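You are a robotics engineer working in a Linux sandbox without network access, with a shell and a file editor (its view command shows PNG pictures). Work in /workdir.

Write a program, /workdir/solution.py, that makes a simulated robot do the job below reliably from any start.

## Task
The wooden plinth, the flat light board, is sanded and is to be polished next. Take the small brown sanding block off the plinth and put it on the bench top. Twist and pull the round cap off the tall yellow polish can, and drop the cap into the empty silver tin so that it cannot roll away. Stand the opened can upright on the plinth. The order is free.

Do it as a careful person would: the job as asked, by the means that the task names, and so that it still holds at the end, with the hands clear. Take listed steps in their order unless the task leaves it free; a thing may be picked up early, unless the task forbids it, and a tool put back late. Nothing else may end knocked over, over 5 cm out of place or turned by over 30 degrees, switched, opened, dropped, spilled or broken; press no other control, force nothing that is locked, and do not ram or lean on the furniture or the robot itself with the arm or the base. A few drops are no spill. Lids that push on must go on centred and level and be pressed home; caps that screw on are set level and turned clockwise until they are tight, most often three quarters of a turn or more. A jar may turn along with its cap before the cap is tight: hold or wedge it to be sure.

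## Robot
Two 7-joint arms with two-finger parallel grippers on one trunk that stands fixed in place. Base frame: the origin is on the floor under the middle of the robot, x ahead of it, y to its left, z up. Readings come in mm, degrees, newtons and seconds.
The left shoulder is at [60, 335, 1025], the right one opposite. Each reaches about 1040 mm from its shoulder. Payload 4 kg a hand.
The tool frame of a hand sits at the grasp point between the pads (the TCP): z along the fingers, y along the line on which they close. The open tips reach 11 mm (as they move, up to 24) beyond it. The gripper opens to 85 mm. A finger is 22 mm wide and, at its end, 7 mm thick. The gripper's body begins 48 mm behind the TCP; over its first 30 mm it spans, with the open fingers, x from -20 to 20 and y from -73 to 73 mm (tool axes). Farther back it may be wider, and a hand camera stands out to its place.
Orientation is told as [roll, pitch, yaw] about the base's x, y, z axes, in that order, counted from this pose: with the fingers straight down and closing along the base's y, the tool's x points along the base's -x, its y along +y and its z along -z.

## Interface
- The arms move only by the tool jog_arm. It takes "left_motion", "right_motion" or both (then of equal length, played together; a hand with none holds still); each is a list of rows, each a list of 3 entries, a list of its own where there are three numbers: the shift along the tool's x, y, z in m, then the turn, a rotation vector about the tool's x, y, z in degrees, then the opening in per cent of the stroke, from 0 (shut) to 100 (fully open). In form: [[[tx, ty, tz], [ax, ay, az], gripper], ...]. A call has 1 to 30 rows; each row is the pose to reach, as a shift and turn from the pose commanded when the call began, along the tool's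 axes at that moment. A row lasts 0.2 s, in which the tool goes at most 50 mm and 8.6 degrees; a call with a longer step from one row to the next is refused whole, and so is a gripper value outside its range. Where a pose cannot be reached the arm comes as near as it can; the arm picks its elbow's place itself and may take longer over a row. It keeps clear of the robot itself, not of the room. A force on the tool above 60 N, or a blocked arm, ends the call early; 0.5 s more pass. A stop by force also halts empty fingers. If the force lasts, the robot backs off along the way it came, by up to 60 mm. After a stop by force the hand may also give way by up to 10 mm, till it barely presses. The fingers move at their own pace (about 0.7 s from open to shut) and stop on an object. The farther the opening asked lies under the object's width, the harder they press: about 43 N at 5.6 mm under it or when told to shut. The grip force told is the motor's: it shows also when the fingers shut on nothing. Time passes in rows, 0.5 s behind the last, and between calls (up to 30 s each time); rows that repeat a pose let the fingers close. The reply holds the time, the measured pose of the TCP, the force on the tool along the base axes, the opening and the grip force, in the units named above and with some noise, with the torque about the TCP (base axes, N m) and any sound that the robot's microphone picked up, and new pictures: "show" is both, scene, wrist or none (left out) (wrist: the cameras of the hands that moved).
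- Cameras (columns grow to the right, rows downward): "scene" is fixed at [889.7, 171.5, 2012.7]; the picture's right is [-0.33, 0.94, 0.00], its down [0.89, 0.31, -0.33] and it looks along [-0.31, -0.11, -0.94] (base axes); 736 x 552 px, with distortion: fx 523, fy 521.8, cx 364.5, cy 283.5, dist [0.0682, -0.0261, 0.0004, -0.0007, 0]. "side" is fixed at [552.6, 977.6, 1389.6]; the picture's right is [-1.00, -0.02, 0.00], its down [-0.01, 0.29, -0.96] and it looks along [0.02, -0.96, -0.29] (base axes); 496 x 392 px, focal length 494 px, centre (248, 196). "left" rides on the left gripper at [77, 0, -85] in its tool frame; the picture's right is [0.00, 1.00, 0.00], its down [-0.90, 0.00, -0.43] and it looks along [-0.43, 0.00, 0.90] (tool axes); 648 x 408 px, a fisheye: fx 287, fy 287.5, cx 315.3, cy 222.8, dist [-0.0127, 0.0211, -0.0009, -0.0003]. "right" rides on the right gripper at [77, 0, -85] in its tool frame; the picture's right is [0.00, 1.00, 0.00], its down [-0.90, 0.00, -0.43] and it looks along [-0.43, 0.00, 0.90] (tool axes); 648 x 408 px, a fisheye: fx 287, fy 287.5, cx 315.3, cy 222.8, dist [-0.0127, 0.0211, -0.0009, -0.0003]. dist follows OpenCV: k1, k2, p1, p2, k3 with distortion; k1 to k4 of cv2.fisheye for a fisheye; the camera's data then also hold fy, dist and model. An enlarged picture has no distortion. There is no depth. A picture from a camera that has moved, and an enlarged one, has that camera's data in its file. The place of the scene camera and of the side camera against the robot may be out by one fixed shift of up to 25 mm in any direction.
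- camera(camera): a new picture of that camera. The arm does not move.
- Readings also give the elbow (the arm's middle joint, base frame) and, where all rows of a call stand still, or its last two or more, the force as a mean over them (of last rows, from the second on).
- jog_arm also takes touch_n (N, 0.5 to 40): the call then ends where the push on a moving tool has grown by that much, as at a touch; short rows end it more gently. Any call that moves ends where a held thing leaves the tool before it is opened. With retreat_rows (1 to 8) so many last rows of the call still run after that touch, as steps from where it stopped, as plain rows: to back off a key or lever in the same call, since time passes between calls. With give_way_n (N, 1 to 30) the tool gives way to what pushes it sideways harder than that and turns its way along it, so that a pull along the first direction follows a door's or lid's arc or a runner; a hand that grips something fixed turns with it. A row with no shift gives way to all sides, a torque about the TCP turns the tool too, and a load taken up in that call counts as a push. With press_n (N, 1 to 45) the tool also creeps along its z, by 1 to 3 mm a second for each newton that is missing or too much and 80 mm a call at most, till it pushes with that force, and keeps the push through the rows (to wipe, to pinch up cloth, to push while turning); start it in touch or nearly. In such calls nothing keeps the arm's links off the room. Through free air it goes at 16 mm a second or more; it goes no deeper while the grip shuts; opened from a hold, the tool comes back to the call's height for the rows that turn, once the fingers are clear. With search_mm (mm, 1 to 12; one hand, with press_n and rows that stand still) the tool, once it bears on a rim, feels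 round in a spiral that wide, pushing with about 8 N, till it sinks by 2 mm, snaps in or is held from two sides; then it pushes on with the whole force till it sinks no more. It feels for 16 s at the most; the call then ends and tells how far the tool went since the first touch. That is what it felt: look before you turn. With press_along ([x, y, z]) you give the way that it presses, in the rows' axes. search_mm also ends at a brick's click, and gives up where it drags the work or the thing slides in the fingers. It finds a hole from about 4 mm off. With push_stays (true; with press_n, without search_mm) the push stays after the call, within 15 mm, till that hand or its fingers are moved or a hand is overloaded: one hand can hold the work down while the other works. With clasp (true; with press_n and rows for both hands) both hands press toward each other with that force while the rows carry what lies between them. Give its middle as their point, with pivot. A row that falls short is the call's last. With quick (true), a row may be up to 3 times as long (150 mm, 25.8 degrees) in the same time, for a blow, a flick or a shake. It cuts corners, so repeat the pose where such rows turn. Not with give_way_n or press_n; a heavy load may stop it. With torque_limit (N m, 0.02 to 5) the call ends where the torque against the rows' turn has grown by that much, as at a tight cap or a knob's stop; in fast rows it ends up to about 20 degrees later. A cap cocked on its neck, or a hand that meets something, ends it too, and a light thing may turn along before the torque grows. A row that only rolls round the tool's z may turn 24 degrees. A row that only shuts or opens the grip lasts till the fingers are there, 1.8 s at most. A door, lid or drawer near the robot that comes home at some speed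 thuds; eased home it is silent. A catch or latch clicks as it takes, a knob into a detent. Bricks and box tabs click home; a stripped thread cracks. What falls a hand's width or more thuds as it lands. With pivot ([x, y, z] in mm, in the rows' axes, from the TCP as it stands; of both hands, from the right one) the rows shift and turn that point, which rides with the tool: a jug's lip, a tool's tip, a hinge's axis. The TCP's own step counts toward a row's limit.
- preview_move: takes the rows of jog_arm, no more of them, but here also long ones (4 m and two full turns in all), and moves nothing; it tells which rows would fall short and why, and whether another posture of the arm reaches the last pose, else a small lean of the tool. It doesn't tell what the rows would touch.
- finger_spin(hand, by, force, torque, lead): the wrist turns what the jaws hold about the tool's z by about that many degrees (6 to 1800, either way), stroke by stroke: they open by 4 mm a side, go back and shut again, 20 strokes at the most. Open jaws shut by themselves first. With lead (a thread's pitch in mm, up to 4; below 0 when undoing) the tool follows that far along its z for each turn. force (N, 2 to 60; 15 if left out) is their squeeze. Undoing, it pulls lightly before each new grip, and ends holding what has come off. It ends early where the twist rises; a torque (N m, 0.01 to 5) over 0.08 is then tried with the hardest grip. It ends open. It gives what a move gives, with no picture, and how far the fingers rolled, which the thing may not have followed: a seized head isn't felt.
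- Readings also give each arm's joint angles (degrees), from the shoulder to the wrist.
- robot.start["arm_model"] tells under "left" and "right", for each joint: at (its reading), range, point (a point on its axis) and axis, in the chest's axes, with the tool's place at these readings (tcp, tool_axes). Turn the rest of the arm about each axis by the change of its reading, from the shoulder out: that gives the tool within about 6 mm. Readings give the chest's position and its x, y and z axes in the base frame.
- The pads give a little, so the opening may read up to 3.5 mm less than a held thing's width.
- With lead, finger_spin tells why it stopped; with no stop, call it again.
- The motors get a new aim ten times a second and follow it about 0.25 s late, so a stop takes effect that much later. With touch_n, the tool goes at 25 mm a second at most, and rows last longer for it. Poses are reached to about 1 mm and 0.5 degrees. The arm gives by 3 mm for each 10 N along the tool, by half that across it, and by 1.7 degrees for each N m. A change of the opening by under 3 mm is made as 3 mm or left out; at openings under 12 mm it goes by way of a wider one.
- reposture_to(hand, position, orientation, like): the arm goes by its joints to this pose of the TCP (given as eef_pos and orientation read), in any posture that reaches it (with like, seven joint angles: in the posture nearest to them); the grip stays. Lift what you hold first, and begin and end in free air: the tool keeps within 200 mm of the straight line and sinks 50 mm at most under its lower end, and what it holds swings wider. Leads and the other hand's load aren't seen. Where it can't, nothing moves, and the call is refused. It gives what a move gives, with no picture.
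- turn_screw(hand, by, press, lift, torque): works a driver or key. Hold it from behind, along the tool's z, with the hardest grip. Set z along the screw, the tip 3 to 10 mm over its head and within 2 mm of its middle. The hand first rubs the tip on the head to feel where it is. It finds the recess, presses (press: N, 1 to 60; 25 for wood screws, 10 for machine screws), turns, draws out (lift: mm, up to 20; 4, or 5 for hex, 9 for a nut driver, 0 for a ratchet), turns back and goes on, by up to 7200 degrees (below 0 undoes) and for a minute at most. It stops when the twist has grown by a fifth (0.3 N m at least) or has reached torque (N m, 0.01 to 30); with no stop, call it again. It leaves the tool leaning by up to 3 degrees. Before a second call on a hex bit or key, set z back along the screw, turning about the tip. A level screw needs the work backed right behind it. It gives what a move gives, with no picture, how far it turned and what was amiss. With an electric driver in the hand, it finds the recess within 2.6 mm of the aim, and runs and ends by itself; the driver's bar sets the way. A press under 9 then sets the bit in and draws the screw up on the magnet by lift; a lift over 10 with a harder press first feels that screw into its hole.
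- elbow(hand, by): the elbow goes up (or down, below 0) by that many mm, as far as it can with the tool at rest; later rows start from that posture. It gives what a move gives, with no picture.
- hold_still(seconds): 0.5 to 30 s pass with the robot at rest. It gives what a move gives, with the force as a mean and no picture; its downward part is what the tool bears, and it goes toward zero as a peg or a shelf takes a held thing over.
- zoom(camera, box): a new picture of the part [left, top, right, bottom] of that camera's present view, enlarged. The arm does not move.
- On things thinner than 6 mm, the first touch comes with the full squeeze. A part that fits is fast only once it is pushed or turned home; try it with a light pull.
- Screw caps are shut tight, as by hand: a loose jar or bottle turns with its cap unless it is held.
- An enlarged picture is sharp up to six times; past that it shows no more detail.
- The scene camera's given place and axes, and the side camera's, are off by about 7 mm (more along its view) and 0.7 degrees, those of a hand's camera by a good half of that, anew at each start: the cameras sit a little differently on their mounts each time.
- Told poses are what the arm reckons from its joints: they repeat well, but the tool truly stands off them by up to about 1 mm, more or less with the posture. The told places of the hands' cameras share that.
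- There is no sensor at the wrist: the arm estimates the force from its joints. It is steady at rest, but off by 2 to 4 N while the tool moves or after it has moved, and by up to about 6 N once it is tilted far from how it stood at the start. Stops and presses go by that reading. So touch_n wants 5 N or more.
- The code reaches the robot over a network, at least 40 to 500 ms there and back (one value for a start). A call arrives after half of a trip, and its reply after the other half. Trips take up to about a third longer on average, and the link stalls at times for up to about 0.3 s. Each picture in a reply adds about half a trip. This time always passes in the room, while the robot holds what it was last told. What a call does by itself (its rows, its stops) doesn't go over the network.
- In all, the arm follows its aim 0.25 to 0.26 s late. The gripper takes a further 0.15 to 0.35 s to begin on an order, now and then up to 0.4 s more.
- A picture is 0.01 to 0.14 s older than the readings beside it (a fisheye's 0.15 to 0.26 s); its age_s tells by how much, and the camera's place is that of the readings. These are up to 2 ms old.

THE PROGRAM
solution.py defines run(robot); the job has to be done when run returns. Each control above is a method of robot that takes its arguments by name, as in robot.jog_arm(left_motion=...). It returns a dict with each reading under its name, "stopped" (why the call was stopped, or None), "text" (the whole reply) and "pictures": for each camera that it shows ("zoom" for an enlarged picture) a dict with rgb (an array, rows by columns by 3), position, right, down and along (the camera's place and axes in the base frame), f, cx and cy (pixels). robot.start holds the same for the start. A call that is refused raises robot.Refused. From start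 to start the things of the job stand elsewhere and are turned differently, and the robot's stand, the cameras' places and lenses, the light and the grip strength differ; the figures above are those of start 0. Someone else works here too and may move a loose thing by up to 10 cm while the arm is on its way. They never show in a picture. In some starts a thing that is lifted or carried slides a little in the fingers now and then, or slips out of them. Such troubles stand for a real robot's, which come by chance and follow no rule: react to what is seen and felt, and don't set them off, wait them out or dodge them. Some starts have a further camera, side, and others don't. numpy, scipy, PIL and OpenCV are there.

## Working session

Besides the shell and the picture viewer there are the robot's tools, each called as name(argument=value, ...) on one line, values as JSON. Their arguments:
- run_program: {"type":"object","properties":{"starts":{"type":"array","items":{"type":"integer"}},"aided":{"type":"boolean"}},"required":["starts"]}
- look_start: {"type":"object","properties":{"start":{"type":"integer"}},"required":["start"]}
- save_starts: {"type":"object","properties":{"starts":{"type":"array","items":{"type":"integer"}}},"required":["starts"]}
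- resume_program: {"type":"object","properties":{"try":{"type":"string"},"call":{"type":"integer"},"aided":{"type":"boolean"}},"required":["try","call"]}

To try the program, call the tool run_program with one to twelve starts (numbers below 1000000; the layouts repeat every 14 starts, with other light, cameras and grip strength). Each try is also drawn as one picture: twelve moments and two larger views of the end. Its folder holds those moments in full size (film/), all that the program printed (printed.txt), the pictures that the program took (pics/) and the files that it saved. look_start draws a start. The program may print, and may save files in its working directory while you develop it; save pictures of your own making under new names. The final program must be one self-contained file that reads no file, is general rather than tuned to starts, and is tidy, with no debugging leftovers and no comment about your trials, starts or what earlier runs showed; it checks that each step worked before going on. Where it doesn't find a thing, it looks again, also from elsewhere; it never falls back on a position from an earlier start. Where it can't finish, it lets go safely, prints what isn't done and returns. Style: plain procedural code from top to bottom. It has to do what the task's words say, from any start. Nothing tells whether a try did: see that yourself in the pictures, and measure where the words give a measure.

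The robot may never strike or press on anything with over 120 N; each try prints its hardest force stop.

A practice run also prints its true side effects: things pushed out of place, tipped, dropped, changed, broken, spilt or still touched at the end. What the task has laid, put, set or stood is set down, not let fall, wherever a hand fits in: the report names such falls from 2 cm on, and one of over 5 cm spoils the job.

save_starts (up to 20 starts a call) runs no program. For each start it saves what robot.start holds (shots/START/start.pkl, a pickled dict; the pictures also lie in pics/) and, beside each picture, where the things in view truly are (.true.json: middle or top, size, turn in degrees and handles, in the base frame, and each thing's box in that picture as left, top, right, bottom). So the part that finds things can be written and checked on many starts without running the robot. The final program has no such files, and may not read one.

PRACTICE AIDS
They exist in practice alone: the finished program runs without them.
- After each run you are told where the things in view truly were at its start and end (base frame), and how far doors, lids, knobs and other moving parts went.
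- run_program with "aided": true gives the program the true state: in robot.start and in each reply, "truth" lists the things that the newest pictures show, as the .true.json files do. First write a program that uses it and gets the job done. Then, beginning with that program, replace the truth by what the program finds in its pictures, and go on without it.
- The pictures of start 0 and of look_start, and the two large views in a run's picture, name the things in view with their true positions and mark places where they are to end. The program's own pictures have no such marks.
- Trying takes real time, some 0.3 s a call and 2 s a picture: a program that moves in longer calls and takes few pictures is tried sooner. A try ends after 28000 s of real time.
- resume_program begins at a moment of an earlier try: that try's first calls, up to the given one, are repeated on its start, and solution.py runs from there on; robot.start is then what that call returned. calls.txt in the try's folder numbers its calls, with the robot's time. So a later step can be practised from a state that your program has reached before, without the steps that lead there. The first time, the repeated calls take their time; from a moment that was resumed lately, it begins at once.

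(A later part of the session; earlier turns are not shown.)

run_program(starts=[20001,20002,20003,20004,20005,20006,20007,20008,20009,20010,20011,20012])

```text
start 20001: the program ran to its end; ended at 336 s after 206 calls; force stops 0; side effects: none; picture: runs/018_start20001/film.png
truly, at the start (base frame, mm): small sanding block middle [770.0, 48.0, 920.0], turned 180.0 degrees; side bench top top [788.0, -320.0, 880.0], turned -90.0 degrees; furniture polish can middle [692.0, -214.0, 977.0], turned -130.0 degrees; lid middle [692.0, -214.0, 1070.0], turned -130.0 degrees; quench tin middle [722.0, -365.0, 937.0], turned -153.0 degrees; wooden plinth middle [770.0, 48.0, 892.0], turned 180.0 degrees; vice jaw middle [483.0, 420.0, 950.0], slid to -0.0 (shut 0.0, open 80.0); vice screw bar middle [408.0, 420.0, 926.0], turned to -0.0 degrees (shut 0.0, open 200.0)
truly, at the end (base frame, mm): small sanding block middle [663.0, 216.0, 895.0], turned -178.0 degrees; side bench top top [788.0, -320.0, 880.0], turned -90.0 degrees; furniture polish can middle [776.0, 45.0, 1002.0], turned -103.0 degrees; lid middle [720.0, -352.0, 910.0], turned -69.0 degrees; quench tin middle [722.0, -365.0, 937.0], turned -153.0 degrees; wooden plinth middle [770.0, 48.0, 892.0], turned 180.0 degrees; vice jaw middle [483.0, 420.0, 950.0], slid to -0.0 (shut 0.0, open 80.0); vice screw bar middle [408.0, 420.0, 926.0], turned to -0.0 degrees (shut 0.0, open 200.0)
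truly, parts that move: vice jaw slides from 0 (shut) to 80 (open) mm: -0 at the start, -0 to -0 on the way, -0 at the end; vice screw bar turns from 0 (shut) to 200 (open) degrees: -0 at the start, -0 to -0 on the way, -0 at the end; bench grinder switch turns from -7 (shut) to 7 (open) degrees: -7 at the start, -7 to -7 on the way, -7 at the end; bench grinder wheels turns from 0 (shut) to 180 (open) degrees: 0 at the start, 0 to 0 on the way, 0 at the end
stand_can: the can has slid in the fingers
Done: the block is on the bench top
Done: the cap is off the can
Done: the cap is in the tin
Done: the can stands on the plinth

start 20002: the program ran to its end; ended at 361 s after 197 calls; force stops 0; side effects: none; picture: runs/018_start20002/film.png
truly, at the start (base frame, mm): small sanding block middle [820.0, 2.0, 920.0], turned 180.0 degrees; side bench top top [838.0, -370.0, 880.0], turned -90.0 degrees; furniture polish can middle [755.0, -160.0, 977.0], turned -115.0 degrees; lid middle [755.0, -160.0, 1070.0], turned -115.0 degrees; quench tin middle [783.0, -271.0, 937.0], turned -173.0 degrees; wooden plinth middle [820.0, 2.0, 892.0], turned 180.0 degrees; vice screw bar middle [458.0, 370.0, 926.0], turned to -0.0 degrees (shut 0.0, open 200.0); vice jaw middle [533.0, 370.0, 950.0], slid to -0.0 (shut 0.0, open 80.0)
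truly, at the end (base frame, mm): small sanding block middle [754.0, 175.0, 895.0], turned 180.0 degrees; side bench top top [838.0, -370.0, 880.0], turned -90.0 degrees; furniture polish can middle [815.0, 1.0, 1002.0], turned -104.0 degrees; lid middle [775.0, -272.0, 910.0], turned -64.0 degrees; quench tin middle [783.0, -271.0, 937.0], turned -173.0 degrees; wooden plinth middle [820.0, 2.0, 892.0], turned 180.0 degrees; vice jaw middle [533.0, 370.0, 950.0], slid to -0.0 (shut 0.0, open 80.0); vice screw bar middle [458.0, 370.0, 926.0], turned to -0.0 degrees (shut 0.0, open 200.0)
truly, parts that move: vice screw bar turns from 0 (shut) to 200 (open) degrees: -0 at the start, -0 to -0 on the way, -0 at the end; vice jaw slides from 0 (shut) to 80 (open) mm: -0 at the start, -0 to -0 on the way, -0 at the end
Done: the block is on the bench top
Done: the cap is off the can
Done: the cap is in the tin
Done: the can stands on the plinth

start 20003: the program ran to its end; ended at 297 s after 217 calls; force stops 0; side effects: none; picture: runs/018_start20003/film.png
truly, at the start (base frame, mm): small sanding block middle [820.0, 232.0, 920.0], turned 180.0 degrees; side bench top top [838.0, -320.0, 880.0], turned -90.0 degrees; furniture polish can middle [855.0, -40.0, 977.0], turned 120.0 degrees; lid middle [855.0, -40.0, 1070.0], turned 120.0 degrees; quench tin middle [685.0, -173.0, 937.0], turned -34.0 degrees; wooden plinth middle [820.0, 232.0, 892.0], turned 180.0 degrees; vice screw bar middle [458.0, 420.0, 926.0], turned to -0.0 degrees (shut 0.0, open 200.0); vice jaw middle [533.0, 420.0, 950.0], slid to -0.0 (shut 0.0, open 80.0)
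truly, at the end (base frame, mm): small sanding block middle [753.0, 65.0, 895.0], turned -179.0 degrees; side bench top top [838.0, -320.0, 880.0], turned -90.0 degrees; furniture polish can middle [824.0, 234.0, 1002.0], turned 140.0 degrees; lid middle [680.0, -160.0, 910.0], turned 115.0 degrees; quench tin middle [685.0, -173.0, 937.0], turned -34.0 degrees; wooden plinth middle [820.0, 232.0, 892.0], turned 180.0 degrees; vice jaw middle [533.0, 420.0, 950.0], slid to -0.0 (shut 0.0, open 80.0); vice screw bar middle [458.0, 420.0, 926.0], turned to -0.0 degrees (shut 0.0, open 200.0); water jug middle [678.0, -428.0, 985.0], turned -150.0 degrees
truly, parts that move: vice screw bar turns from 0 (shut) to 200 (open) degrees: -0 at the start, -0 to -0 on the way, -0 at the end; vice jaw slides from 0 (shut) to 80 (open) mm: -0 at the start, -0 to -0 on the way, -0 at the end
Done: the block is on the bench top
Done: the cap is off the can
Done: the cap is in the tin
Done: the can stands on the plinth

start 20004: the program ran to its end; ended at 302 s after 214 calls; force stops 0; side effects: none; picture: runs/018_start20004/film.png
truly, at the start (base frame, mm): small sanding block middle [870.0, 212.0, 920.0], turned 180.0 degrees; side bench top top [888.0, -320.0, 880.0], turned -90.0 degrees; furniture polish can middle [667.0, -19.0, 977.0], turned -54.0 degrees; lid middle [667.0, -19.0, 1070.0], turned -54.0 degrees; quench tin middle [930.0, -274.0, 937.0], turned 111.0 degrees; wooden plinth middle [870.0, 212.0, 892.0], turned 180.0 degrees; vice screw bar middle [508.0, 420.0, 926.0], turned to -0.0 degrees (shut 0.0, open 200.0); vice jaw middle [583.0, 420.0, 950.0], slid to -0.0 (shut 0.0, open 80.0)
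truly, at the end (base frame, mm): small sanding block middle [874.0, 45.0, 895.0], turned 155.0 degrees; side bench top top [888.0, -320.0, 880.0], turned -90.0 degrees; furniture polish can middle [875.0, 212.0, 1002.0], turned -14.0 degrees; lid middle [946.0, -281.0, 910.0], turned -30.0 degrees; quench tin middle [930.0, -275.0, 937.0], turned 111.0 degrees; wooden plinth middle [870.0, 212.0, 892.0], turned 180.0 degrees; vice screw bar middle [508.0, 420.0, 926.0], turned to -0.0 degrees (shut 0.0, open 200.0); vice jaw middle [583.0, 420.0, 950.0], slid to -0.0 (shut 0.0, open 80.0)
truly, parts that move: vice screw bar turns from 0 (shut) to 200 (open) degrees: -0 at the start, -0 to -0 on the way, -0 at the end; vice jaw slides from 0 (shut) to 80 (open) mm: -0 at the start, -0 to -0 on the way, -0 at the end; left side bench drawer slides from 0 (shut) to 385 (open) mm: 0 at the start, 0 to 0 on the way, 0 at the end; right side bench drawer slides from 0 (shut) to 385 (open) mm: 0 at the start, 0 to 0 on the way, 0 at the end; bench grinder wheels turns from 0 (shut) to 180 (open) degrees: 0 at the start, 0 to 0 on the way, 0 at the end; bench grinder switch turns from -7 (shut) to 7 (open) degrees: -7 at the start, -7 to -7 on the way, -7 at the end
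Done: the block is on the bench top
Done: the cap is off the can
Done: the cap is in the tin
Done: the can stands on the plinth

start 20005: the program ran to its end; ended at 341 s after 177 calls; force stops 0; side effects: none; picture: runs/018_start20005/film.png
truly, at the start (base frame, mm): small sanding block middle [785.0, 50.0, 920.0], turned -180.0 degrees; side bench top top [838.0, -370.0, 880.0], turned -90.0 degrees; furniture polish can middle [756.0, -323.0, 977.0], turned 92.0 degrees; lid middle [756.0, -323.0, 1070.0], turned 92.0 degrees; quench tin middle [622.0, -244.0, 937.0], turned 108.0 degrees; wooden plinth middle [785.0, 50.0, 892.0], turned -180.0 degrees; vice jaw middle [533.0, 370.0, 950.0], slid to -0.0 (shut 0.0, open 80.0); vice screw bar middle [458.0, 370.0, 926.0], turned to -0.0 degrees (shut 0.0, open 200.0)
truly, at the end (base frame, mm): small sanding block middle [860.0, 211.0, 895.0], turned -180.0 degrees; side bench top top [838.0, -370.0, 880.0], turned -90.0 degrees; furniture polish can middle [777.0, 50.0, 1002.0], turned 160.0 degrees; lid middle [626.0, -234.0, 910.0], turned 178.0 degrees; quench tin middle [622.0, -244.0, 937.0], turned 108.0 degrees; wooden plinth middle [785.0, 50.0, 892.0], turned 180.0 degrees; vice jaw middle [533.0, 370.0, 950.0], slid to -0.0 (shut 0.0, open 80.0); vice screw bar middle [458.0, 370.0, 926.0], turned to -0.0 degrees (shut 0.0, open 200.0)
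truly, parts that move: vice jaw slides from 0 (shut) to 80 (open) mm: -0 at the start, -0 to -0 on the way, -0 at the end; vice screw bar turns from 0 (shut) to 200 (open) degrees: -0 at the start, -0 to -0 on the way, -0 at the end; bench grinder wheels turns from 0 (shut) to 180 (open) degrees: 0 at the start, 0 to 0 on the way, 0 at the end
Done: the block is on the bench top
Done: the cap is off the can
Done: the cap is in the tin
Done: the can stands on the plinth

start 20006: the program ran to its end; ended at 232 s after 174 calls; force stops 0; side effects: none; picture: runs/018_start20006/film.png
truly, at the start (base frame, mm): small sanding block middle [820.0, 110.0, 920.0], turned 180.0 degrees; side bench top top [838.0, -370.0, 880.0], turned -90.0 degrees; furniture polish can middle [568.0, -172.0, 977.0], turned 99.0 degrees; lid middle [568.0, -172.0, 1070.0], turned 99.0 degrees; quench tin middle [850.0, -258.0, 937.0], turned 132.0 degrees; wooden plinth middle [820.0, 110.0, 892.0], turned 180.0 degrees; vice screw bar middle [458.0, 370.0, 926.0], turned to -0.0 degrees (shut 0.0, open 200.0); vice jaw middle [533.0, 370.0, 950.0], slid to -0.0 (shut 0.0, open 80.0)
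truly, at the end (base frame, mm): small sanding block middle [783.0, -49.0, 895.0], turned 156.0 degrees; side bench top top [838.0, -370.0, 880.0], turned -90.0 degrees; furniture polish can middle [826.0, 110.0, 1002.0], turned 153.0 degrees; lid middle [857.0, -257.0, 910.0], turned 150.0 degrees; quench tin middle [850.0, -258.0, 937.0], turned 132.0 degrees; wooden plinth middle [820.0, 110.0, 892.0], turned 180.0 degrees; vice jaw middle [533.0, 370.0, 950.0], slid to -0.0 (shut 0.0, open 80.0); vice screw bar middle [458.0, 370.0, 926.0], turned to -0.0 degrees (shut 0.0, open 200.0)
truly, parts that move: vice screw bar turns from 0 (shut) to 200 (open) degrees: -0 at the start, -0 to -0 on the way, -0 at the end; vice jaw slides from 0 (shut) to 80 (open) mm: -0 at the start, -0 to -0 on the way, -0 at the end; left side bench drawer slides from 0 (shut) to 385 (open) mm: 0 at the start, 0 to 0 on the way, 0 at the end; right side bench drawer slides from 0 (shut) to 385 (open) mm: 0 at the start, 0 to 0 on the way, 0 at the end
Done: the block is on the bench top
Done: the cap is off the can
Done: the cap is in the tin
Done: the can stands on the plinth

start 20007: the program ran to its end; ended at 304 s after 213 calls; force stops 0; side effects: none; picture: runs/018_start20007/film.png
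truly, at the start (base frame, mm): small sanding block middle [820.0, 231.0, 920.0], turned 180.0 degrees; side bench top top [838.0, -320.0, 880.0], turned -90.0 degrees; furniture polish can middle [845.0, 106.0, 977.0], turned -114.0 degrees; lid middle [845.0, 106.0, 1070.0], turned -114.0 degrees; quench tin middle [669.0, -223.0, 937.0], turned 178.0 degrees; wooden plinth middle [820.0, 231.0, 892.0], turned 180.0 degrees; vice screw bar middle [458.0, 420.0, 926.0], turned to -0.0 degrees (shut 0.0, open 200.0); vice jaw middle [533.0, 420.0, 950.0], slid to -0.0 (shut 0.0, open 80.0)
truly, at the end (base frame, mm): small sanding block middle [694.0, 64.0, 895.0], turned -180.0 degrees; side bench top top [838.0, -320.0, 880.0], turned -90.0 degrees; furniture polish can middle [824.0, 227.0, 1002.0], turned -92.0 degrees; lid middle [669.0, -210.0, 910.0], turned -91.0 degrees; quench tin middle [669.0, -223.0, 937.0], turned 178.0 degrees; wooden plinth middle [820.0, 231.0, 892.0], turned 180.0 degrees; vice jaw middle [533.0, 420.0, 950.0], slid to -0.0 (shut 0.0, open 80.0); vice screw bar middle [458.0, 420.0, 926.0], turned to -0.0 degrees (shut 0.0, open 200.0); water jug middle [678.0, -429.0, 985.0], turned -150.0 degrees
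truly, parts that move: vice screw bar turns from 0 (shut) to 200 (open) degrees: -0 at the start, -0 to -0 on the way, -0 at the end; vice jaw slides from 0 (shut) to 80 (open) mm: -0 at the start, -0 to -0 on the way, -0 at the end
Done: the block is on the bench top
Done: the cap is off the can
Done: the cap is in the tin
Done: the can stands on the plinth

start 20008: the program ran to its end; ended at 309 s after 240 calls; force stops 0; side effects: none; picture: runs/018_start20008/film.png
truly, at the start (base frame, mm): small sanding block middle [820.0, -6.0, 920.0], turned 180.0 degrees; side bench top top [838.0, -320.0, 880.0], turned -90.0 degrees; furniture polish can middle [835.0, -230.0, 977.0], turned -74.0 degrees; lid middle [835.0, -230.0, 1070.0], turned -74.0 degrees; quench tin middle [636.0, -491.0, 937.0], turned 14.0 degrees; wooden plinth middle [820.0, -6.0, 892.0], turned 180.0 degrees; vice jaw middle [533.0, 420.0, 950.0], slid to -0.0 (shut 0.0, open 80.0); vice screw bar middle [458.0, 420.0, 926.0], turned to -0.0 degrees (shut 0.0, open 200.0)
truly, at the end (base frame, mm): small sanding block middle [906.0, 161.0, 895.0], turned 179.0 degrees; side bench top top [838.0, -320.0, 880.0], turned -90.0 degrees; furniture polish can middle [818.0, -5.0, 1002.0], turned -51.0 degrees; lid middle [631.0, -501.0, 910.0], turned -25.0 degrees; quench tin middle [636.0, -491.0, 937.0], turned 14.0 degrees; wooden plinth middle [820.0, -6.0, 892.0], turned 180.0 degrees; vice jaw middle [533.0, 420.0, 950.0], slid to -0.0 (shut 0.0, open 80.0); vice screw bar middle [458.0, 420.0, 926.0], turned to -0.0 degrees (shut 0.0, open 200.0)
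truly, parts that move: vice jaw slides from 0 (shut) to 80 (open) mm: -0 at the start, -0 to -0 on the way, -0 at the end; vice screw bar turns from 0 (shut) to 200 (open) degrees: -0 at the start, -0 to -0 on the way, -0 at the end; left side bench drawer slides from 0 (shut) to 385 (open) mm: 0 at the start, 0 to 0 on the way, 0 at the end; right side bench drawer slides from 0 (shut) to 385 (open) mm: 0 at the start, 0 to 0 on the way, 0 at the end; bench grinder switch turns from -7 (shut) to 7 (open) degrees: -7 at the start, -7 to -7 on the way, -7 at the end; bench grinder wheels turns from 0 (shut) to 180 (open) degrees: 0 at the start, 0 to 0 on the way, 0 at the end
clear_plinth: the left hand stopped in row 7 (left hand): the held thing left the tool; the commanded pose is now the measured one
Done: the block is on the bench top
Done: the cap is off the can
Done: the cap is in the tin
Done: the can stands on the plinth

start 20009: the program ran to its end; ended at 215 s after 159 calls; force stops 0; side effects: none; picture: runs/018_start20009/film.png
truly, at the start (base frame, mm): small sanding block middle [820.0, -52.0, 920.0], turned -180.0 degrees; side bench top top [838.0, -320.0, 880.0], turned -90.0 degrees; furniture polish can middle [613.0, -252.0, 977.0], turned 76.0 degrees; lid middle [613.0, -252.0, 1070.0], turned 76.0 degrees; quench tin middle [711.0, -404.0, 937.0], turned 51.0 degrees; wooden plinth middle [820.0, -52.0, 892.0], turned -180.0 degrees; vice screw bar middle [458.0, 420.0, 926.0], turned to -0.0 degrees (shut 0.0, open 200.0); vice jaw middle [533.0, 420.0, 950.0], slid to -0.0 (shut 0.0, open 80.0)
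truly, at the end (base frame, mm): small sanding block middle [815.0, 144.0, 895.0], turned 179.0 degrees; side bench top top [838.0, -320.0, 880.0], turned -90.0 degrees; furniture polish can middle [827.0, -48.0, 1002.0], turned 109.0 degrees; lid middle [721.0, -397.0, 910.0], turned 130.0 degrees; quench tin middle [711.0, -404.0, 937.0], turned 51.0 degrees; wooden plinth middle [820.0, -52.0, 892.0], turned 180.0 degrees; vice jaw middle [533.0, 420.0, 950.0], slid to -0.0 (shut 0.0, open 80.0); vice screw bar middle [458.0, 420.0, 926.0], turned to -0.0 degrees (shut 0.0, open 200.0)
truly, parts that move: vice screw bar turns from 0 (shut) to 200 (open) degrees: -0 at the start, -0 to -0 on the way, -0 at the end; vice jaw slides from 0 (shut) to 80 (open) mm: -0 at the start, -0 to -0 on the way, -0 at the end; left side bench drawer slides from 0 (shut) to 385 (open) mm: 0 at the start, 0 to 0 on the way, 0 at the end; right side bench drawer slides from 0 (shut) to 385 (open) mm: 0 at the start, 0 to 0 on the way, 0 at the end; bench grinder switch turns from -7 (shut) to 7 (open) degrees: -7 at the start, -7 to -7 on the way, -7 at the end; bench grinder wheels turns from 0 (shut) to 180 (open) degrees: 0 at the start, 0 to 0 on the way, 0 at the end
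Done: the block is on the bench top
Done: the cap is off the can
Done: the cap is in the tin
Done: the can stands on the plinth

start 20010: the program ran to its end; ended at 303 s after 205 calls; force stops 0; side effects: none; picture: runs/018_start20010/film.png
truly, at the start (base frame, mm): small sanding block middle [770.0, 214.0, 920.0], turned 180.0 degrees; side bench top top [788.0, -320.0, 880.0], turned -90.0 degrees; furniture polish can middle [742.0, 56.0, 977.0], turned 13.0 degrees; lid middle [742.0, 56.0, 1070.0], turned 13.0 degrees; quench tin middle [617.0, -252.0, 937.0], turned 53.0 degrees; wooden plinth middle [770.0, 214.0, 892.0], turned 180.0 degrees; vice screw bar middle [408.0, 420.0, 926.0], turned to -0.0 degrees (shut 0.0, open 200.0); vice jaw middle [483.0, 420.0, 950.0], slid to -0.0 (shut 0.0, open 80.0)
truly, at the end (base frame, mm): small sanding block middle [559.0, 181.0, 895.0], turned 132.0 degrees; side bench top top [788.0, -320.0, 880.0], turned -90.0 degrees; furniture polish can middle [770.0, 213.0, 1002.0], turned 26.0 degrees; lid middle [613.0, -242.0, 910.0], turned 15.0 degrees; quench tin middle [617.0, -252.0, 937.0], turned 53.0 degrees; wooden plinth middle [770.0, 214.0, 892.0], turned 180.0 degrees; vice jaw middle [483.0, 420.0, 950.0], slid to -0.0 (shut 0.0, open 80.0); vice screw bar middle [408.0, 420.0, 926.0], turned to -0.0 degrees (shut 0.0, open 200.0); water jug middle [628.0, -446.0, 985.0], turned -150.0 degrees
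truly, parts that move: vice screw bar turns from 0 (shut) to 200 (open) degrees: -0 at the start, -0 to -0 on the way, -0 at the end; vice jaw slides from 0 (shut) to 80 (open) mm: -0 at the start, -0 to -0 on the way, -0 at the end
Done: the block is on the bench top
Done: the cap is off the can
Done: the cap is in the tin
Done: the can stands on the plinth

start 20011: the program ran to its end; ended at 222 s after 164 calls; force stops 0; side effects: none; picture: runs/018_start20011/film.png
truly, at the start (base frame, mm): small sanding block middle [870.0, -34.0, 920.0], turned -180.0 degrees; side bench top top [888.0, -320.0, 880.0], turned -90.0 degrees; furniture polish can middle [609.0, -110.0, 977.0], turned 13.0 degrees; lid middle [609.0, -110.0, 1070.0], turned 13.0 degrees; quench tin middle [669.0, -494.0, 937.0], turned 62.0 degrees; wooden plinth middle [870.0, -34.0, 892.0], turned -180.0 degrees; vice jaw middle [583.0, 420.0, 950.0], slid to -0.0 (shut 0.0, open 80.0); vice screw bar middle [508.0, 420.0, 926.0], turned to -0.0 degrees (shut 0.0, open 200.0)
truly, at the end (base frame, mm): small sanding block middle [873.0, 162.0, 895.0], turned -179.0 degrees; side bench top top [888.0, -320.0, 880.0], turned -90.0 degrees; furniture polish can middle [874.0, -35.0, 1002.0], turned 40.0 degrees; lid middle [667.0, -494.0, 910.0], turned 43.0 degrees; quench tin middle [669.0, -494.0, 937.0], turned 62.0 degrees; wooden plinth middle [870.0, -34.0, 892.0], turned 180.0 degrees; vice screw bar middle [508.0, 420.0, 926.0], turned to -0.0 degrees (shut 0.0, open 200.0); vice jaw middle [583.0, 420.0, 950.0], slid to -0.0 (shut 0.0, open 80.0)
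truly, parts that move: vice jaw slides from 0 (shut) to 80 (open) mm: -0 at the start, -0 to -0 on the way, -0 at the end; vice screw bar turns from 0 (shut) to 200 (open) degrees: -0 at the start, -0 to -0 on the way, -0 at the end; left side bench drawer slides from 0 (shut) to 385 (open) mm: 0 at the start, 0 to 0 on the way, 0 at the end; bench grinder switch turns from -7 (shut) to 7 (open) degrees: -7 at the start, -7 to -7 on the way, -7 at the end; bench grinder wheels turns from 0 (shut) to 180 (open) degrees: 0 at the start, 0 to 0 on the way, 0 at the end
Done: the block is on the bench top
Done: the cap is off the can
Done: the cap is in the tin
Done: the can stands on the plinth

start 20012: the program ran to its end; ended at 286 s after 192 calls; force stops 0; side effects: none; picture: runs/018_start20012/film.png
truly, at the start (base frame, mm): small sanding block middle [820.0, 105.0, 920.0], turned 180.0 degrees; side bench top top [838.0, -370.0, 880.0], turned -90.0 degrees; furniture polish can middle [659.0, -48.0, 977.0], turned -173.0 degrees; lid middle [659.0, -48.0, 1070.0], turned -173.0 degrees; quench tin middle [771.0, -171.0, 937.0], turned -11.0 degrees; wooden plinth middle [820.0, 105.0, 892.0], turned 180.0 degrees; vice screw bar middle [458.0, 370.0, 926.0], turned to -0.0 degrees (shut 0.0, open 200.0); vice jaw middle [533.0, 370.0, 950.0], slid to -0.0 (shut 0.0, open 80.0)
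truly, at the end (base frame, mm): small sanding block middle [797.0, 236.0, 895.0], turned -154.0 degrees; side bench top top [838.0, -370.0, 880.0], turned -90.0 degrees; furniture polish can middle [822.0, 105.0, 1002.0], turned -155.0 degrees; lid middle [777.0, -177.0, 910.0], turned -129.0 degrees; quench tin middle [771.0, -171.0, 937.0], turned -11.0 degrees; wooden plinth middle [820.0, 105.0, 892.0], turned 180.0 degrees; vice jaw middle [533.0, 370.0, 950.0], slid to -0.0 (shut 0.0, open 80.0); vice screw bar middle [458.0, 370.0, 926.0], turned to -0.0 degrees (shut 0.0, open 200.0)
truly, parts that move: vice screw bar turns from 0 (shut) to 200 (open) degrees: -0 at the start, -0 to -0 on the way, -0 at the end; vice jaw slides from 0 (shut) to 80 (open) mm: -0 at the start, -0 to -0 on the way, -0 at the end
Done: the block is on the bench top
Done: the cap is off the can
Done: the cap is in the tin
Done: the can stands on the plinth
```

run_program(starts=[20013,20014,31007,42113,53300,64021,75555,86420,97531,123456,654321,777777])

```text
start 20013: the program ran to its end; ended at 268 s after 170 calls; force stops 0; side effects: none; picture: runs/019_start20013/film.png
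truly, at the start (base frame, mm): small sanding block middle [820.0, 202.0, 920.0], turned 180.0 degrees; side bench top top [838.0, -370.0, 880.0], turned -90.0 degrees; furniture polish can middle [659.0, -119.0, 977.0], turned 110.0 degrees; lid middle [659.0, -119.0, 1070.0], turned 110.0 degrees; quench tin middle [661.0, -267.0, 937.0], turned 36.0 degrees; wooden plinth middle [820.0, 202.0, 892.0], turned 180.0 degrees; vice screw bar middle [458.0, 370.0, 926.0], turned to -0.0 degrees (shut 0.0, open 200.0); vice jaw middle [533.0, 370.0, 950.0], slid to -0.0 (shut 0.0, open 80.0); water jug middle [678.0, -458.0, 985.0], turned -150.0 degrees
truly, at the end (base frame, mm): small sanding block middle [829.0, 50.0, 895.0], turned 156.0 degrees; side bench top top [838.0, -370.0, 880.0], turned -90.0 degrees; furniture polish can middle [821.0, 203.0, 1002.0], turned 168.0 degrees; lid middle [654.0, -269.0, 910.0], turned 167.0 degrees; quench tin middle [661.0, -267.0, 937.0], turned 36.0 degrees; wooden plinth middle [820.0, 202.0, 892.0], turned 180.0 degrees; vice jaw middle [533.0, 370.0, 950.0], slid to -0.0 (shut 0.0, open 80.0); vice screw bar middle [458.0, 370.0, 926.0], turned to -0.0 degrees (shut 0.0, open 200.0); water jug middle [678.0, -458.0, 985.0], turned -150.0 degrees
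truly, parts that move: vice screw bar turns from 0 (shut) to 200 (open) degrees: -0 at the start, -0 to -0 on the way, -0 at the end; vice jaw slides from 0 (shut) to 80 (open) mm: -0 at the start, -0 to -0 on the way, -0 at the end
Done: the block is on the bench top
Done: the cap is off the can
Done: the cap is in the tin
Done: the can stands on the plinth

start 20014: the program ran to its end; ended at 301 s after 156 calls; force stops 0; side effects: none; picture: runs/019_start20014/film.png
truly, at the start (base frame, mm): small sanding block middle [878.0, 50.0, 920.0], turned 180.0 degrees; side bench top top [838.0, -370.0, 880.0], turned -90.0 degrees; furniture polish can middle [645.0, -86.0, 977.0], turned -96.0 degrees; lid middle [645.0, -86.0, 1070.0], turned -96.0 degrees; quench tin middle [811.0, -336.0, 937.0], turned 128.0 degrees; wooden plinth middle [878.0, 50.0, 892.0], turned 180.0 degrees; vice screw bar middle [458.0, 370.0, 926.0], turned to -0.0 degrees (shut 0.0, open 200.0); vice jaw middle [533.0, 370.0, 950.0], slid to -0.0 (shut 0.0, open 80.0)
truly, at the end (base frame, mm): small sanding block middle [948.0, 210.0, 895.0], turned -179.0 degrees; side bench top top [838.0, -370.0, 880.0], turned -90.0 degrees; furniture polish can middle [875.0, 48.0, 1002.0], turned -74.0 degrees; lid middle [807.0, -336.0, 910.0], turned -21.0 degrees; quench tin middle [811.0, -336.0, 937.0], turned 128.0 degrees; wooden plinth middle [878.0, 50.0, 892.0], turned 180.0 degrees; vice jaw middle [533.0, 370.0, 950.0], slid to -0.0 (shut 0.0, open 80.0); vice screw bar middle [458.0, 370.0, 926.0], turned to -0.0 degrees (shut 0.0, open 200.0)
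truly, parts that move: vice screw bar turns from 0 (shut) to 200 (open) degrees: -0 at the start, -0 to -0 on the way, -0 at the end; vice jaw slides from 0 (shut) to 80 (open) mm: -0 at the start, -0 to -0 on the way, -0 at the end; bench grinder wheels turns from 0 (shut) to 180 (open) degrees: 0 at the start, 0 to 0 on the way, 0 at the end; bench grinder switch turns from -7 (shut) to 7 (open) degrees: -7 at the start, -7 to -7 on the way, -7 at the end
Done: the block is on the bench top
Done: the cap is off the can
Done: the cap is in the tin
Done: the can stands on the plinth

start 31007: the program ran to its end; ended at 377 s after 253 calls; force stops 0; side effects: none; picture: runs/019_start31007/film.png
truly, at the start (base frame, mm): small sanding block middle [820.0, 232.0, 920.0], turned 180.0 degrees; side bench top top [838.0, -320.0, 880.0], turned -90.0 degrees; furniture polish can middle [855.0, -40.0, 977.0], turned 120.0 degrees; lid middle [855.0, -40.0, 1070.0], turned 120.0 degrees; quench tin middle [685.0, -173.0, 937.0], turned -34.0 degrees; wooden plinth middle [820.0, 232.0, 892.0], turned 180.0 degrees; vice screw bar middle [458.0, 420.0, 926.0], turned to -0.0 degrees (shut 0.0, open 200.0); vice jaw middle [533.0, 420.0, 950.0], slid to -0.0 (shut 0.0, open 80.0)
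truly, at the end (base frame, mm): small sanding block middle [814.0, 19.0, 895.0], turned 157.0 degrees; side bench top top [838.0, -320.0, 880.0], turned -90.0 degrees; furniture polish can middle [817.0, 229.0, 1002.0], turned 148.0 degrees; lid middle [702.0, -173.0, 910.0], turned 116.0 degrees; quench tin middle [685.0, -173.0, 937.0], turned -34.0 degrees; wooden plinth middle [820.0, 232.0, 892.0], turned 180.0 degrees; vice jaw middle [533.0, 420.0, 950.0], slid to -0.0 (shut 0.0, open 80.0); vice screw bar middle [458.0, 420.0, 926.0], turned to -0.0 degrees (shut 0.0, open 200.0); water jug middle [678.0, -428.0, 985.0], turned -150.0 degrees
truly, parts that move: vice screw bar turns from 0 (shut) to 200 (open) degrees: -0 at the start, -0 to -0 on the way, -0 at the end; vice jaw slides from 0 (shut) to 80 (open) mm: -0 at the start, -0 to -0 on the way, -0 at the end
clear_plinth: the left hand stopped in row 6 (left hand): the held thing left the tool; the commanded pose is now the measured one
stand_can: the can has slid in the fingers
Done: the block is on the bench top
Done: the cap is off the can
Done: the cap is in the tin
Done: the can stands on the plinth

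start 42113: the program ran to its end; ended at 348 s after 240 calls; force stops 0; side effects: none; picture: runs/019_start42113/film.png
truly, at the start (base frame, mm): small sanding block middle [820.0, 231.0, 920.0], turned -180.0 degrees; side bench top top [838.0, -320.0, 880.0], turned -90.0 degrees; furniture polish can middle [845.0, 106.0, 977.0], turned -114.0 degrees; lid middle [845.0, 106.0, 1070.0], turned -114.0 degrees; quench tin middle [669.0, -223.0, 937.0], turned 178.0 degrees; wooden plinth middle [820.0, 231.0, 892.0], turned -180.0 degrees; vice screw bar middle [458.0, 420.0, 926.0], turned to -0.0 degrees (shut 0.0, open 200.0); vice jaw middle [533.0, 420.0, 950.0], slid to -0.0 (shut 0.0, open 80.0)
truly, at the end (base frame, mm): small sanding block middle [709.0, 66.0, 895.0], turned -178.0 degrees; side bench top top [838.0, -320.0, 880.0], turned -90.0 degrees; furniture polish can middle [818.0, 230.0, 1003.0], turned -108.0 degrees; lid middle [669.0, -225.0, 910.0], turned -102.0 degrees; quench tin middle [669.0, -223.0, 937.0], turned 178.0 degrees; wooden plinth middle [820.0, 231.0, 892.0], turned -180.0 degrees; vice jaw middle [533.0, 420.0, 950.0], slid to -0.0 (shut 0.0, open 80.0); vice screw bar middle [458.0, 420.0, 926.0], turned to -0.0 degrees (shut 0.0, open 200.0); water jug middle [678.0, -429.0, 985.0], turned -150.0 degrees
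truly, parts that move: vice screw bar turns from 0 (shut) to 200 (open) degrees: -0 at the start, -0 to -0 on the way, -0 at the end; vice jaw slides from 0 (shut) to 80 (open) mm: -0 at the start, -0 to -0 on the way, -0 at the end
stand_can: the can has slid in the fingers
Done: the block is on the bench top
Done: the cap is off the can
Done: the cap is in the tin
Done: the can stands on the plinth

start 53300: the program ran to its end; ended at 317 s after 217 calls; force stops 0; side effects: none; picture: runs/019_start53300/film.png
truly, at the start (base frame, mm): small sanding block middle [820.0, -6.0, 920.0], turned 180.0 degrees; side bench top top [838.0, -320.0, 880.0], turned -90.0 degrees; furniture polish can middle [835.0, -230.0, 977.0], turned -74.0 degrees; lid middle [835.0, -230.0, 1070.0], turned -74.0 degrees; quench tin middle [636.0, -491.0, 937.0], turned 14.0 degrees; wooden plinth middle [820.0, -6.0, 892.0], turned 180.0 degrees; vice screw bar middle [458.0, 420.0, 926.0], turned to -0.0 degrees (shut 0.0, open 200.0)
truly, at the end (base frame, mm): small sanding block middle [889.0, 179.0, 895.0], turned -179.0 degrees; side bench top top [838.0, -320.0, 880.0], turned -90.0 degrees; furniture polish can middle [814.0, -7.0, 1002.0], turned -69.0 degrees; lid middle [644.0, -490.0, 910.0], turned -20.0 degrees; quench tin middle [636.0, -491.0, 937.0], turned 14.0 degrees; wooden plinth middle [820.0, -6.0, 892.0], turned 180.0 degrees; vice jaw middle [533.0, 420.0, 950.0], slid to -0.0 (shut 0.0, open 80.0); vice screw bar middle [458.0, 420.0, 926.0], turned to -0.0 degrees (shut 0.0, open 200.0)
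truly, parts that move: vice screw bar turns from 0 (shut) to 200 (open) degrees: -0 at the start, -0 to -0 on the way, -0 at the end; vice jaw slides from 0 (shut) to 80 (open) mm: -0 at the start, -0 to -0 on the way, -0 at the end; left side bench drawer slides from 0 (shut) to 385 (open) mm: 0 at the start, 0 to 0 on the way, 0 at the end; right side bench drawer slides from 0 (shut) to 385 (open) mm: 0 at the start, 0 to 0 on the way, 0 at the end; bench grinder switch turns from -7 (shut) to 7 (open) degrees: -7 at the start, -7 to -7 on the way, -7 at the end; bench grinder wheels turns from 0 (shut) to 180 (open) degrees: 0 at the start, 0 to 0 on the way, 0 at the end
stand_can: the can has slid in the fingers
Done: the block is on the bench top
Done: the cap is off the can
Done: the cap is in the tin
Done: the can stands on the plinth

start 64021: the program ran to its end; ended at 319 s after 180 calls; force stops 0; side effects: none; picture: runs/019_start64021/film.png
truly, at the start (base frame, mm): small sanding block middle [785.0, 50.0, 920.0], turned 180.0 degrees; side bench top top [838.0, -370.0, 880.0], turned -90.0 degrees; furniture polish can middle [756.0, -323.0, 977.0], turned 92.0 degrees; lid middle [756.0, -323.0, 1070.0], turned 92.0 degrees; quench tin middle [622.0, -244.0, 937.0], turned 108.0 degrees; wooden plinth middle [785.0, 50.0, 892.0], turned 180.0 degrees; vice jaw middle [533.0, 370.0, 950.0], slid to -0.0 (shut 0.0, open 80.0); vice screw bar middle [458.0, 370.0, 926.0], turned to -0.0 degrees (shut 0.0, open 200.0)
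truly, at the end (base frame, mm): small sanding block middle [856.0, 215.0, 895.0], turned -178.0 degrees; side bench top top [838.0, -370.0, 880.0], turned -90.0 degrees; furniture polish can middle [783.0, 48.0, 1002.0], turned 124.0 degrees; lid middle [626.0, -245.0, 910.0], turned 155.0 degrees; quench tin middle [622.0, -244.0, 937.0], turned 108.0 degrees; wooden plinth middle [785.0, 50.0, 892.0], turned 180.0 degrees; vice jaw middle [533.0, 370.0, 950.0], slid to -0.0 (shut 0.0, open 80.0); vice screw bar middle [458.0, 370.0, 926.0], turned to -0.0 degrees (shut 0.0, open 200.0)
truly, parts that move: vice jaw slides from 0 (shut) to 80 (open) mm: -0 at the start, -0 to -0 on the way, -0 at the end; vice screw bar turns from 0 (shut) to 200 (open) degrees: -0 at the start, -0 to -0 on the way, -0 at the end; bench grinder switch turns from -7 (shut) to 7 (open) degrees: -7 at the start, -7 to -7 on the way, -7 at the end; bench grinder wheels turns from 0 (shut) to 180 (open) degrees: 0 at the start, 0 to 0 on the way, 0 at the end
Done: the block is on the bench top
Done: the cap is off the can
Done: the cap is in the tin
Done: the can stands on the plinth

start 75555: the program ran to its end; ended at 312 s after 201 calls; force stops 0; side effects: none; picture: runs/019_start75555/film.png
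truly, at the start (base frame, mm): small sanding block middle [820.0, 232.0, 920.0], turned 180.0 degrees; side bench top top [838.0, -320.0, 880.0], turned -90.0 degrees; furniture polish can middle [855.0, -40.0, 977.0], turned 120.0 degrees; lid middle [855.0, -40.0, 1070.0], turned 120.0 degrees; quench tin middle [685.0, -173.0, 937.0], turned -34.0 degrees; wooden plinth middle [820.0, 232.0, 892.0], turned 180.0 degrees; vice screw bar middle [458.0, 420.0, 926.0], turned to -0.0 degrees (shut 0.0, open 200.0); vice jaw middle [533.0, 420.0, 950.0], slid to -0.0 (shut 0.0, open 80.0)
truly, at the end (base frame, mm): small sanding block middle [739.0, 73.0, 895.0], turned -180.0 degrees; side bench top top [838.0, -320.0, 880.0], turned -90.0 degrees; furniture polish can middle [815.0, 231.0, 1002.0], turned 142.0 degrees; lid middle [681.0, -173.0, 910.0], turned 146.0 degrees; quench tin middle [685.0, -173.0, 937.0], turned -34.0 degrees; wooden plinth middle [820.0, 232.0, 892.0], turned 180.0 degrees; vice jaw middle [533.0, 420.0, 950.0], slid to -0.0 (shut 0.0, open 80.0); vice screw bar middle [458.0, 420.0, 926.0], turned to -0.0 degrees (shut 0.0, open 200.0); water jug middle [678.0, -428.0, 985.0], turned -150.0 degrees
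truly, parts that move: vice screw bar turns from 0 (shut) to 200 (open) degrees: -0 at the start, -0 to -0 on the way, -0 at the end; vice jaw slides from 0 (shut) to 80 (open) mm: -0 at the start, -0 to -0 on the way, -0 at the end; left side bench drawer slides from 0 (shut) to 385 (open) mm: 0 at the start, 0 to 0 on the way, 0 at the end
Done: the block is on the bench top
Done: the cap is off the can
Done: the cap is in the tin
Done: the can stands on the plinth

start 86420: the program ran to its end; ended at 331 s after 249 calls; force stops 0; side effects: none; picture: runs/019_start86420/film.png
truly, at the start (base frame, mm): small sanding block middle [870.0, 212.0, 920.0], turned 180.0 degrees; side bench top top [888.0, -320.0, 880.0], turned -90.0 degrees; furniture polish can middle [667.0, -19.0, 977.0], turned -54.0 degrees; lid middle [667.0, -19.0, 1070.0], turned -54.0 degrees; quench tin middle [930.0, -274.0, 937.0], turned 111.0 degrees; wooden plinth middle [870.0, 212.0, 892.0], turned 180.0 degrees; vice screw bar middle [508.0, 420.0, 926.0], turned to -0.0 degrees (shut 0.0, open 200.0); vice jaw middle [583.0, 420.0, 950.0], slid to -0.0 (shut 0.0, open 80.0)
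truly, at the end (base frame, mm): small sanding block middle [920.0, 45.0, 895.0], turned 157.0 degrees; side bench top top [888.0, -320.0, 880.0], turned -90.0 degrees; furniture polish can middle [870.0, 212.0, 1003.0], turned -8.0 degrees; lid middle [947.0, -276.0, 910.0], turned -8.0 degrees; quench tin middle [930.0, -274.0, 937.0], turned 111.0 degrees; wooden plinth middle [870.0, 212.0, 892.0], turned 180.0 degrees; vice screw bar middle [508.0, 420.0, 926.0], turned to -0.0 degrees (shut 0.0, open 200.0); vice jaw middle [583.0, 420.0, 950.0], slid to -0.0 (shut 0.0, open 80.0)
truly, parts that move: vice screw bar turns from 0 (shut) to 200 (open) degrees: -0 at the start, -0 to -0 on the way, -0 at the end; vice jaw slides from 0 (shut) to 80 (open) mm: -0 at the start, -0 to -0 on the way, -0 at the end; bench grinder wheels turns from 0 (shut) to 180 (open) degrees: 0 at the start, 0 to 0 on the way, 0 at the end; bench grinder switch turns from -7 (shut) to 7 (open) degrees: -7 at the start, -7 to -7 on the way, -7 at the end
stand_can: the can has slid in the fingers
Done: the block is on the bench top
Done: the cap is off the can
Done: the cap is in the tin
Done: the can stands on the plinth

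start 97531: the program ran to its end; ended at 258 s after 170 calls; force stops 0; side effects: none; picture: runs/019_start97531/film.png
truly, at the start (base frame, mm): small sanding block middle [820.0, 202.0, 920.0], turned 180.0 degrees; side bench top top [838.0, -370.0, 880.0], turned -90.0 degrees; furniture polish can middle [659.0, -119.0, 977.0], turned 110.0 degrees; lid middle [659.0, -119.0, 1070.0], turned 110.0 degrees; quench tin middle [661.0, -267.0, 937.0], turned 36.0 degrees; wooden plinth middle [820.0, 202.0, 892.0], turned 180.0 degrees; vice screw bar middle [458.0, 370.0, 926.0], turned to -0.0 degrees (shut 0.0, open 200.0); vice jaw middle [533.0, 370.0, 950.0], slid to -0.0 (shut 0.0, open 80.0)
truly, at the end (base frame, mm): small sanding block middle [814.0, 40.0, 895.0], turned 155.0 degrees; side bench top top [838.0, -370.0, 880.0], turned -90.0 degrees; furniture polish can middle [821.0, 206.0, 1002.0], turned 169.0 degrees; lid middle [662.0, -268.0, 910.0], turned 150.0 degrees; quench tin middle [661.0, -267.0, 937.0], turned 36.0 degrees; wooden plinth middle [820.0, 202.0, 892.0], turned 180.0 degrees; vice jaw middle [533.0, 370.0, 950.0], slid to -0.0 (shut 0.0, open 80.0); vice screw bar middle [458.0, 370.0, 926.0], turned to -0.0 degrees (shut 0.0, open 200.0); water jug middle [678.0, -458.0, 985.0], turned -150.0 degrees
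truly, parts that move: vice screw bar turns from 0 (shut) to 200 (open) degrees: -0 at the start, -0 to -0 on the way, -0 at the end; vice jaw slides from 0 (shut) to 80 (open) mm: -0 at the start, -0 to -0 on the way, -0 at the end
Done: the block is on the bench top
Done: the cap is off the can
Done: the cap is in the tin
Done: the can stands on the plinth

start 123456: the program ran to its end; ended at 327 s after 209 calls; force stops 0; side effects: none; picture: runs/019_start123456/film.png
truly, at the start (base frame, mm): small sanding block middle [770.0, 214.0, 920.0], turned 180.0 degrees; side bench top top [788.0, -320.0, 880.0], turned -90.0 degrees; furniture polish can middle [742.0, 56.0, 977.0], turned 13.0 degrees; lid middle [742.0, 56.0, 1070.0], turned 13.0 degrees; quench tin middle [617.0, -252.0, 937.0], turned 53.0 degrees; wooden plinth middle [770.0, 214.0, 892.0], turned 180.0 degrees; vice screw bar middle [408.0, 420.0, 926.0], turned to -0.0 degrees (shut 0.0, open 200.0); vice jaw middle [483.0, 420.0, 950.0], slid to -0.0 (shut 0.0, open 80.0)
truly, at the end (base frame, mm): small sanding block middle [559.0, 177.0, 895.0], turned 129.0 degrees; side bench top top [788.0, -320.0, 880.0], turned -90.0 degrees; furniture polish can middle [774.0, 216.0, 1002.0], turned 9.0 degrees; lid middle [622.0, -253.0, 910.0], turned -4.0 degrees; quench tin middle [617.0, -252.0, 937.0], turned 53.0 degrees; wooden plinth middle [770.0, 214.0, 892.0], turned 180.0 degrees; vice jaw middle [483.0, 420.0, 950.0], slid to -0.0 (shut 0.0, open 80.0); vice screw bar middle [408.0, 420.0, 926.0], turned to -0.0 degrees (shut 0.0, open 200.0); water jug middle [628.0, -446.0, 985.0], turned -150.0 degrees
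truly, parts that move: vice screw bar turns from 0 (shut) to 200 (open) degrees: -0 at the start, -0 to -0 on the way, -0 at the end; vice jaw slides from 0 (shut) to 80 (open) mm: -0 at the start, -0 to -0 on the way, -0 at the end; left side bench drawer slides from 0 (shut) to 385 (open) mm: 0 at the start, 0 to 0 on the way, 0 at the end
Done: the block is on the bench top
Done: the cap is off the can
Done: the cap is in the tin
Done: the can stands on the plinth

start 654321: the program ran to its end; ended at 254 s after 158 calls; force stops 0; side effects: none; picture: runs/019_start654321/film.png
truly, at the start (base frame, mm): small sanding block middle [820.0, -52.0, 920.0], turned 180.0 degrees; side bench top top [838.0, -320.0, 880.0], turned -90.0 degrees; furniture polish can middle [613.0, -252.0, 977.0], turned 75.0 degrees; lid middle [613.0, -252.0, 1070.0], turned 75.0 degrees; quench tin middle [711.0, -404.0, 937.0], turned 51.0 degrees; wooden plinth middle [820.0, -52.0, 892.0], turned 180.0 degrees
truly, at the end (base frame, mm): small sanding block middle [918.0, 120.0, 895.0], turned -179.0 degrees; side bench top top [838.0, -320.0, 880.0], turned -90.0 degrees; furniture polish can middle [822.0, -53.0, 1002.0], turned 93.0 degrees; lid middle [721.0, -404.0, 910.0], turned 114.0 degrees; quench tin middle [711.0, -404.0, 937.0], turned 51.0 degrees; wooden plinth middle [820.0, -52.0, 892.0], turned 180.0 degrees; vice jaw middle [533.0, 420.0, 950.0], slid to -0.0 (shut 0.0, open 80.0); vice screw bar middle [458.0, 420.0, 926.0], turned to -0.0 degrees (shut 0.0, open 200.0)
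truly, parts that move: vice jaw slides from 0 (shut) to 80 (open) mm: -0 at the start, -0 to -0 on the way, -0 at the end; vice screw bar turns from 0 (shut) to 200 (open) degrees: -0 at the start, -0 to -0 on the way, -0 at the end; bench grinder switch turns from -7 (shut) to 7 (open) degrees: -7 at the start, -7 to -7 on the way, -7 at the end; bench grinder wheels turns from 0 (shut) to 180 (open) degrees: 0 at the start, 0 to 0 on the way, 0 at the end
Done: the block is on the bench top
Done: the cap is off the can
Done: the cap is in the tin
Done: the can stands on the plinth

start 777777: the program ran to its end; ended at 239 s after 171 calls; force stops 0; side effects: none; picture: runs/019_start777777/film.png
truly, at the start (base frame, mm): small sanding block middle [820.0, 202.0, 920.0], turned 180.0 degrees; side bench top top [838.0, -370.0, 880.0], turned -90.0 degrees; furniture polish can middle [659.0, -119.0, 977.0], turned 110.0 degrees; lid middle [659.0, -119.0, 1070.0], turned 110.0 degrees; quench tin middle [661.0, -267.0, 937.0], turned 36.0 degrees; wooden plinth middle [820.0, 202.0, 892.0], turned 180.0 degrees; vice screw bar middle [458.0, 370.0, 926.0], turned to -0.0 degrees (shut 0.0, open 200.0); vice jaw middle [533.0, 370.0, 950.0], slid to -0.0 (shut 0.0, open 80.0)
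truly, at the end (base frame, mm): small sanding block middle [814.0, 34.0, 895.0], turned 155.0 degrees; side bench top top [838.0, -370.0, 880.0], turned -90.0 degrees; furniture polish can middle [828.0, 201.0, 1002.0], turned 169.0 degrees; lid middle [660.0, -267.0, 910.0], turned 160.0 degrees; quench tin middle [661.0, -267.0, 937.0], turned 36.0 degrees; wooden plinth middle [820.0, 202.0, 892.0], turned 180.0 degrees; vice jaw middle [533.0, 370.0, 950.0], slid to -0.0 (shut 0.0, open 80.0); vice screw bar middle [458.0, 370.0, 926.0], turned to -0.0 degrees (shut 0.0, open 200.0); water jug middle [678.0, -458.0, 985.0], turned -150.0 degrees
truly, parts that move: vice screw bar turns from 0 (shut) to 200 (open) degrees: -0 at the start, -0 to -0 on the way, -0 at the end; vice jaw slides from 0 (shut) to 80 (open) mm: -0 at the start, -0 to -0 on the way, -0 at the end; left side bench drawer slides from 0 (shut) to 385 (open) mm: 0 at the start, 0 to 0 on the way, 0 at the end; right side bench drawer slides from 0 (shut) to 385 (open) mm: 0 at the start, 0 to 0 on the way, 0 at the end
Done: the block is on the bench top
Done: the cap is off the can
Done: the cap is in the tin
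Done: the can stands on the plinth
```

```bash
cd /workdir; python3 - <<'EOF'
import glob,cv2,numpy as np
ims=[]
for r in sorted(glob.glob('runs/018_*'))+sorted(glob.glob('runs/019_*'),key=lambda r:int(r.split('start')[-1])):
    im=cv2.imread(sorted(glob.glob(r+'/film/*.png'))[-1]); h,w=im.shape[:2]
    im=cv2.resize(im[:, :int(.8*w)],(300,280),interpolation=cv2.INTER_AREA)
    cv2.putText(im,r.split('start')[-1],(4,16),0,0.55,(255,255,255),2); ims.append(im)
cv2.imwrite('view/ends.png',np.vstack([np.hstack(ims[i:i+6]) for i in range(0,24,6)]))
EOF
cmp solution.py dev/final_v2.py && echo unchanged
```

```text
unchanged
```

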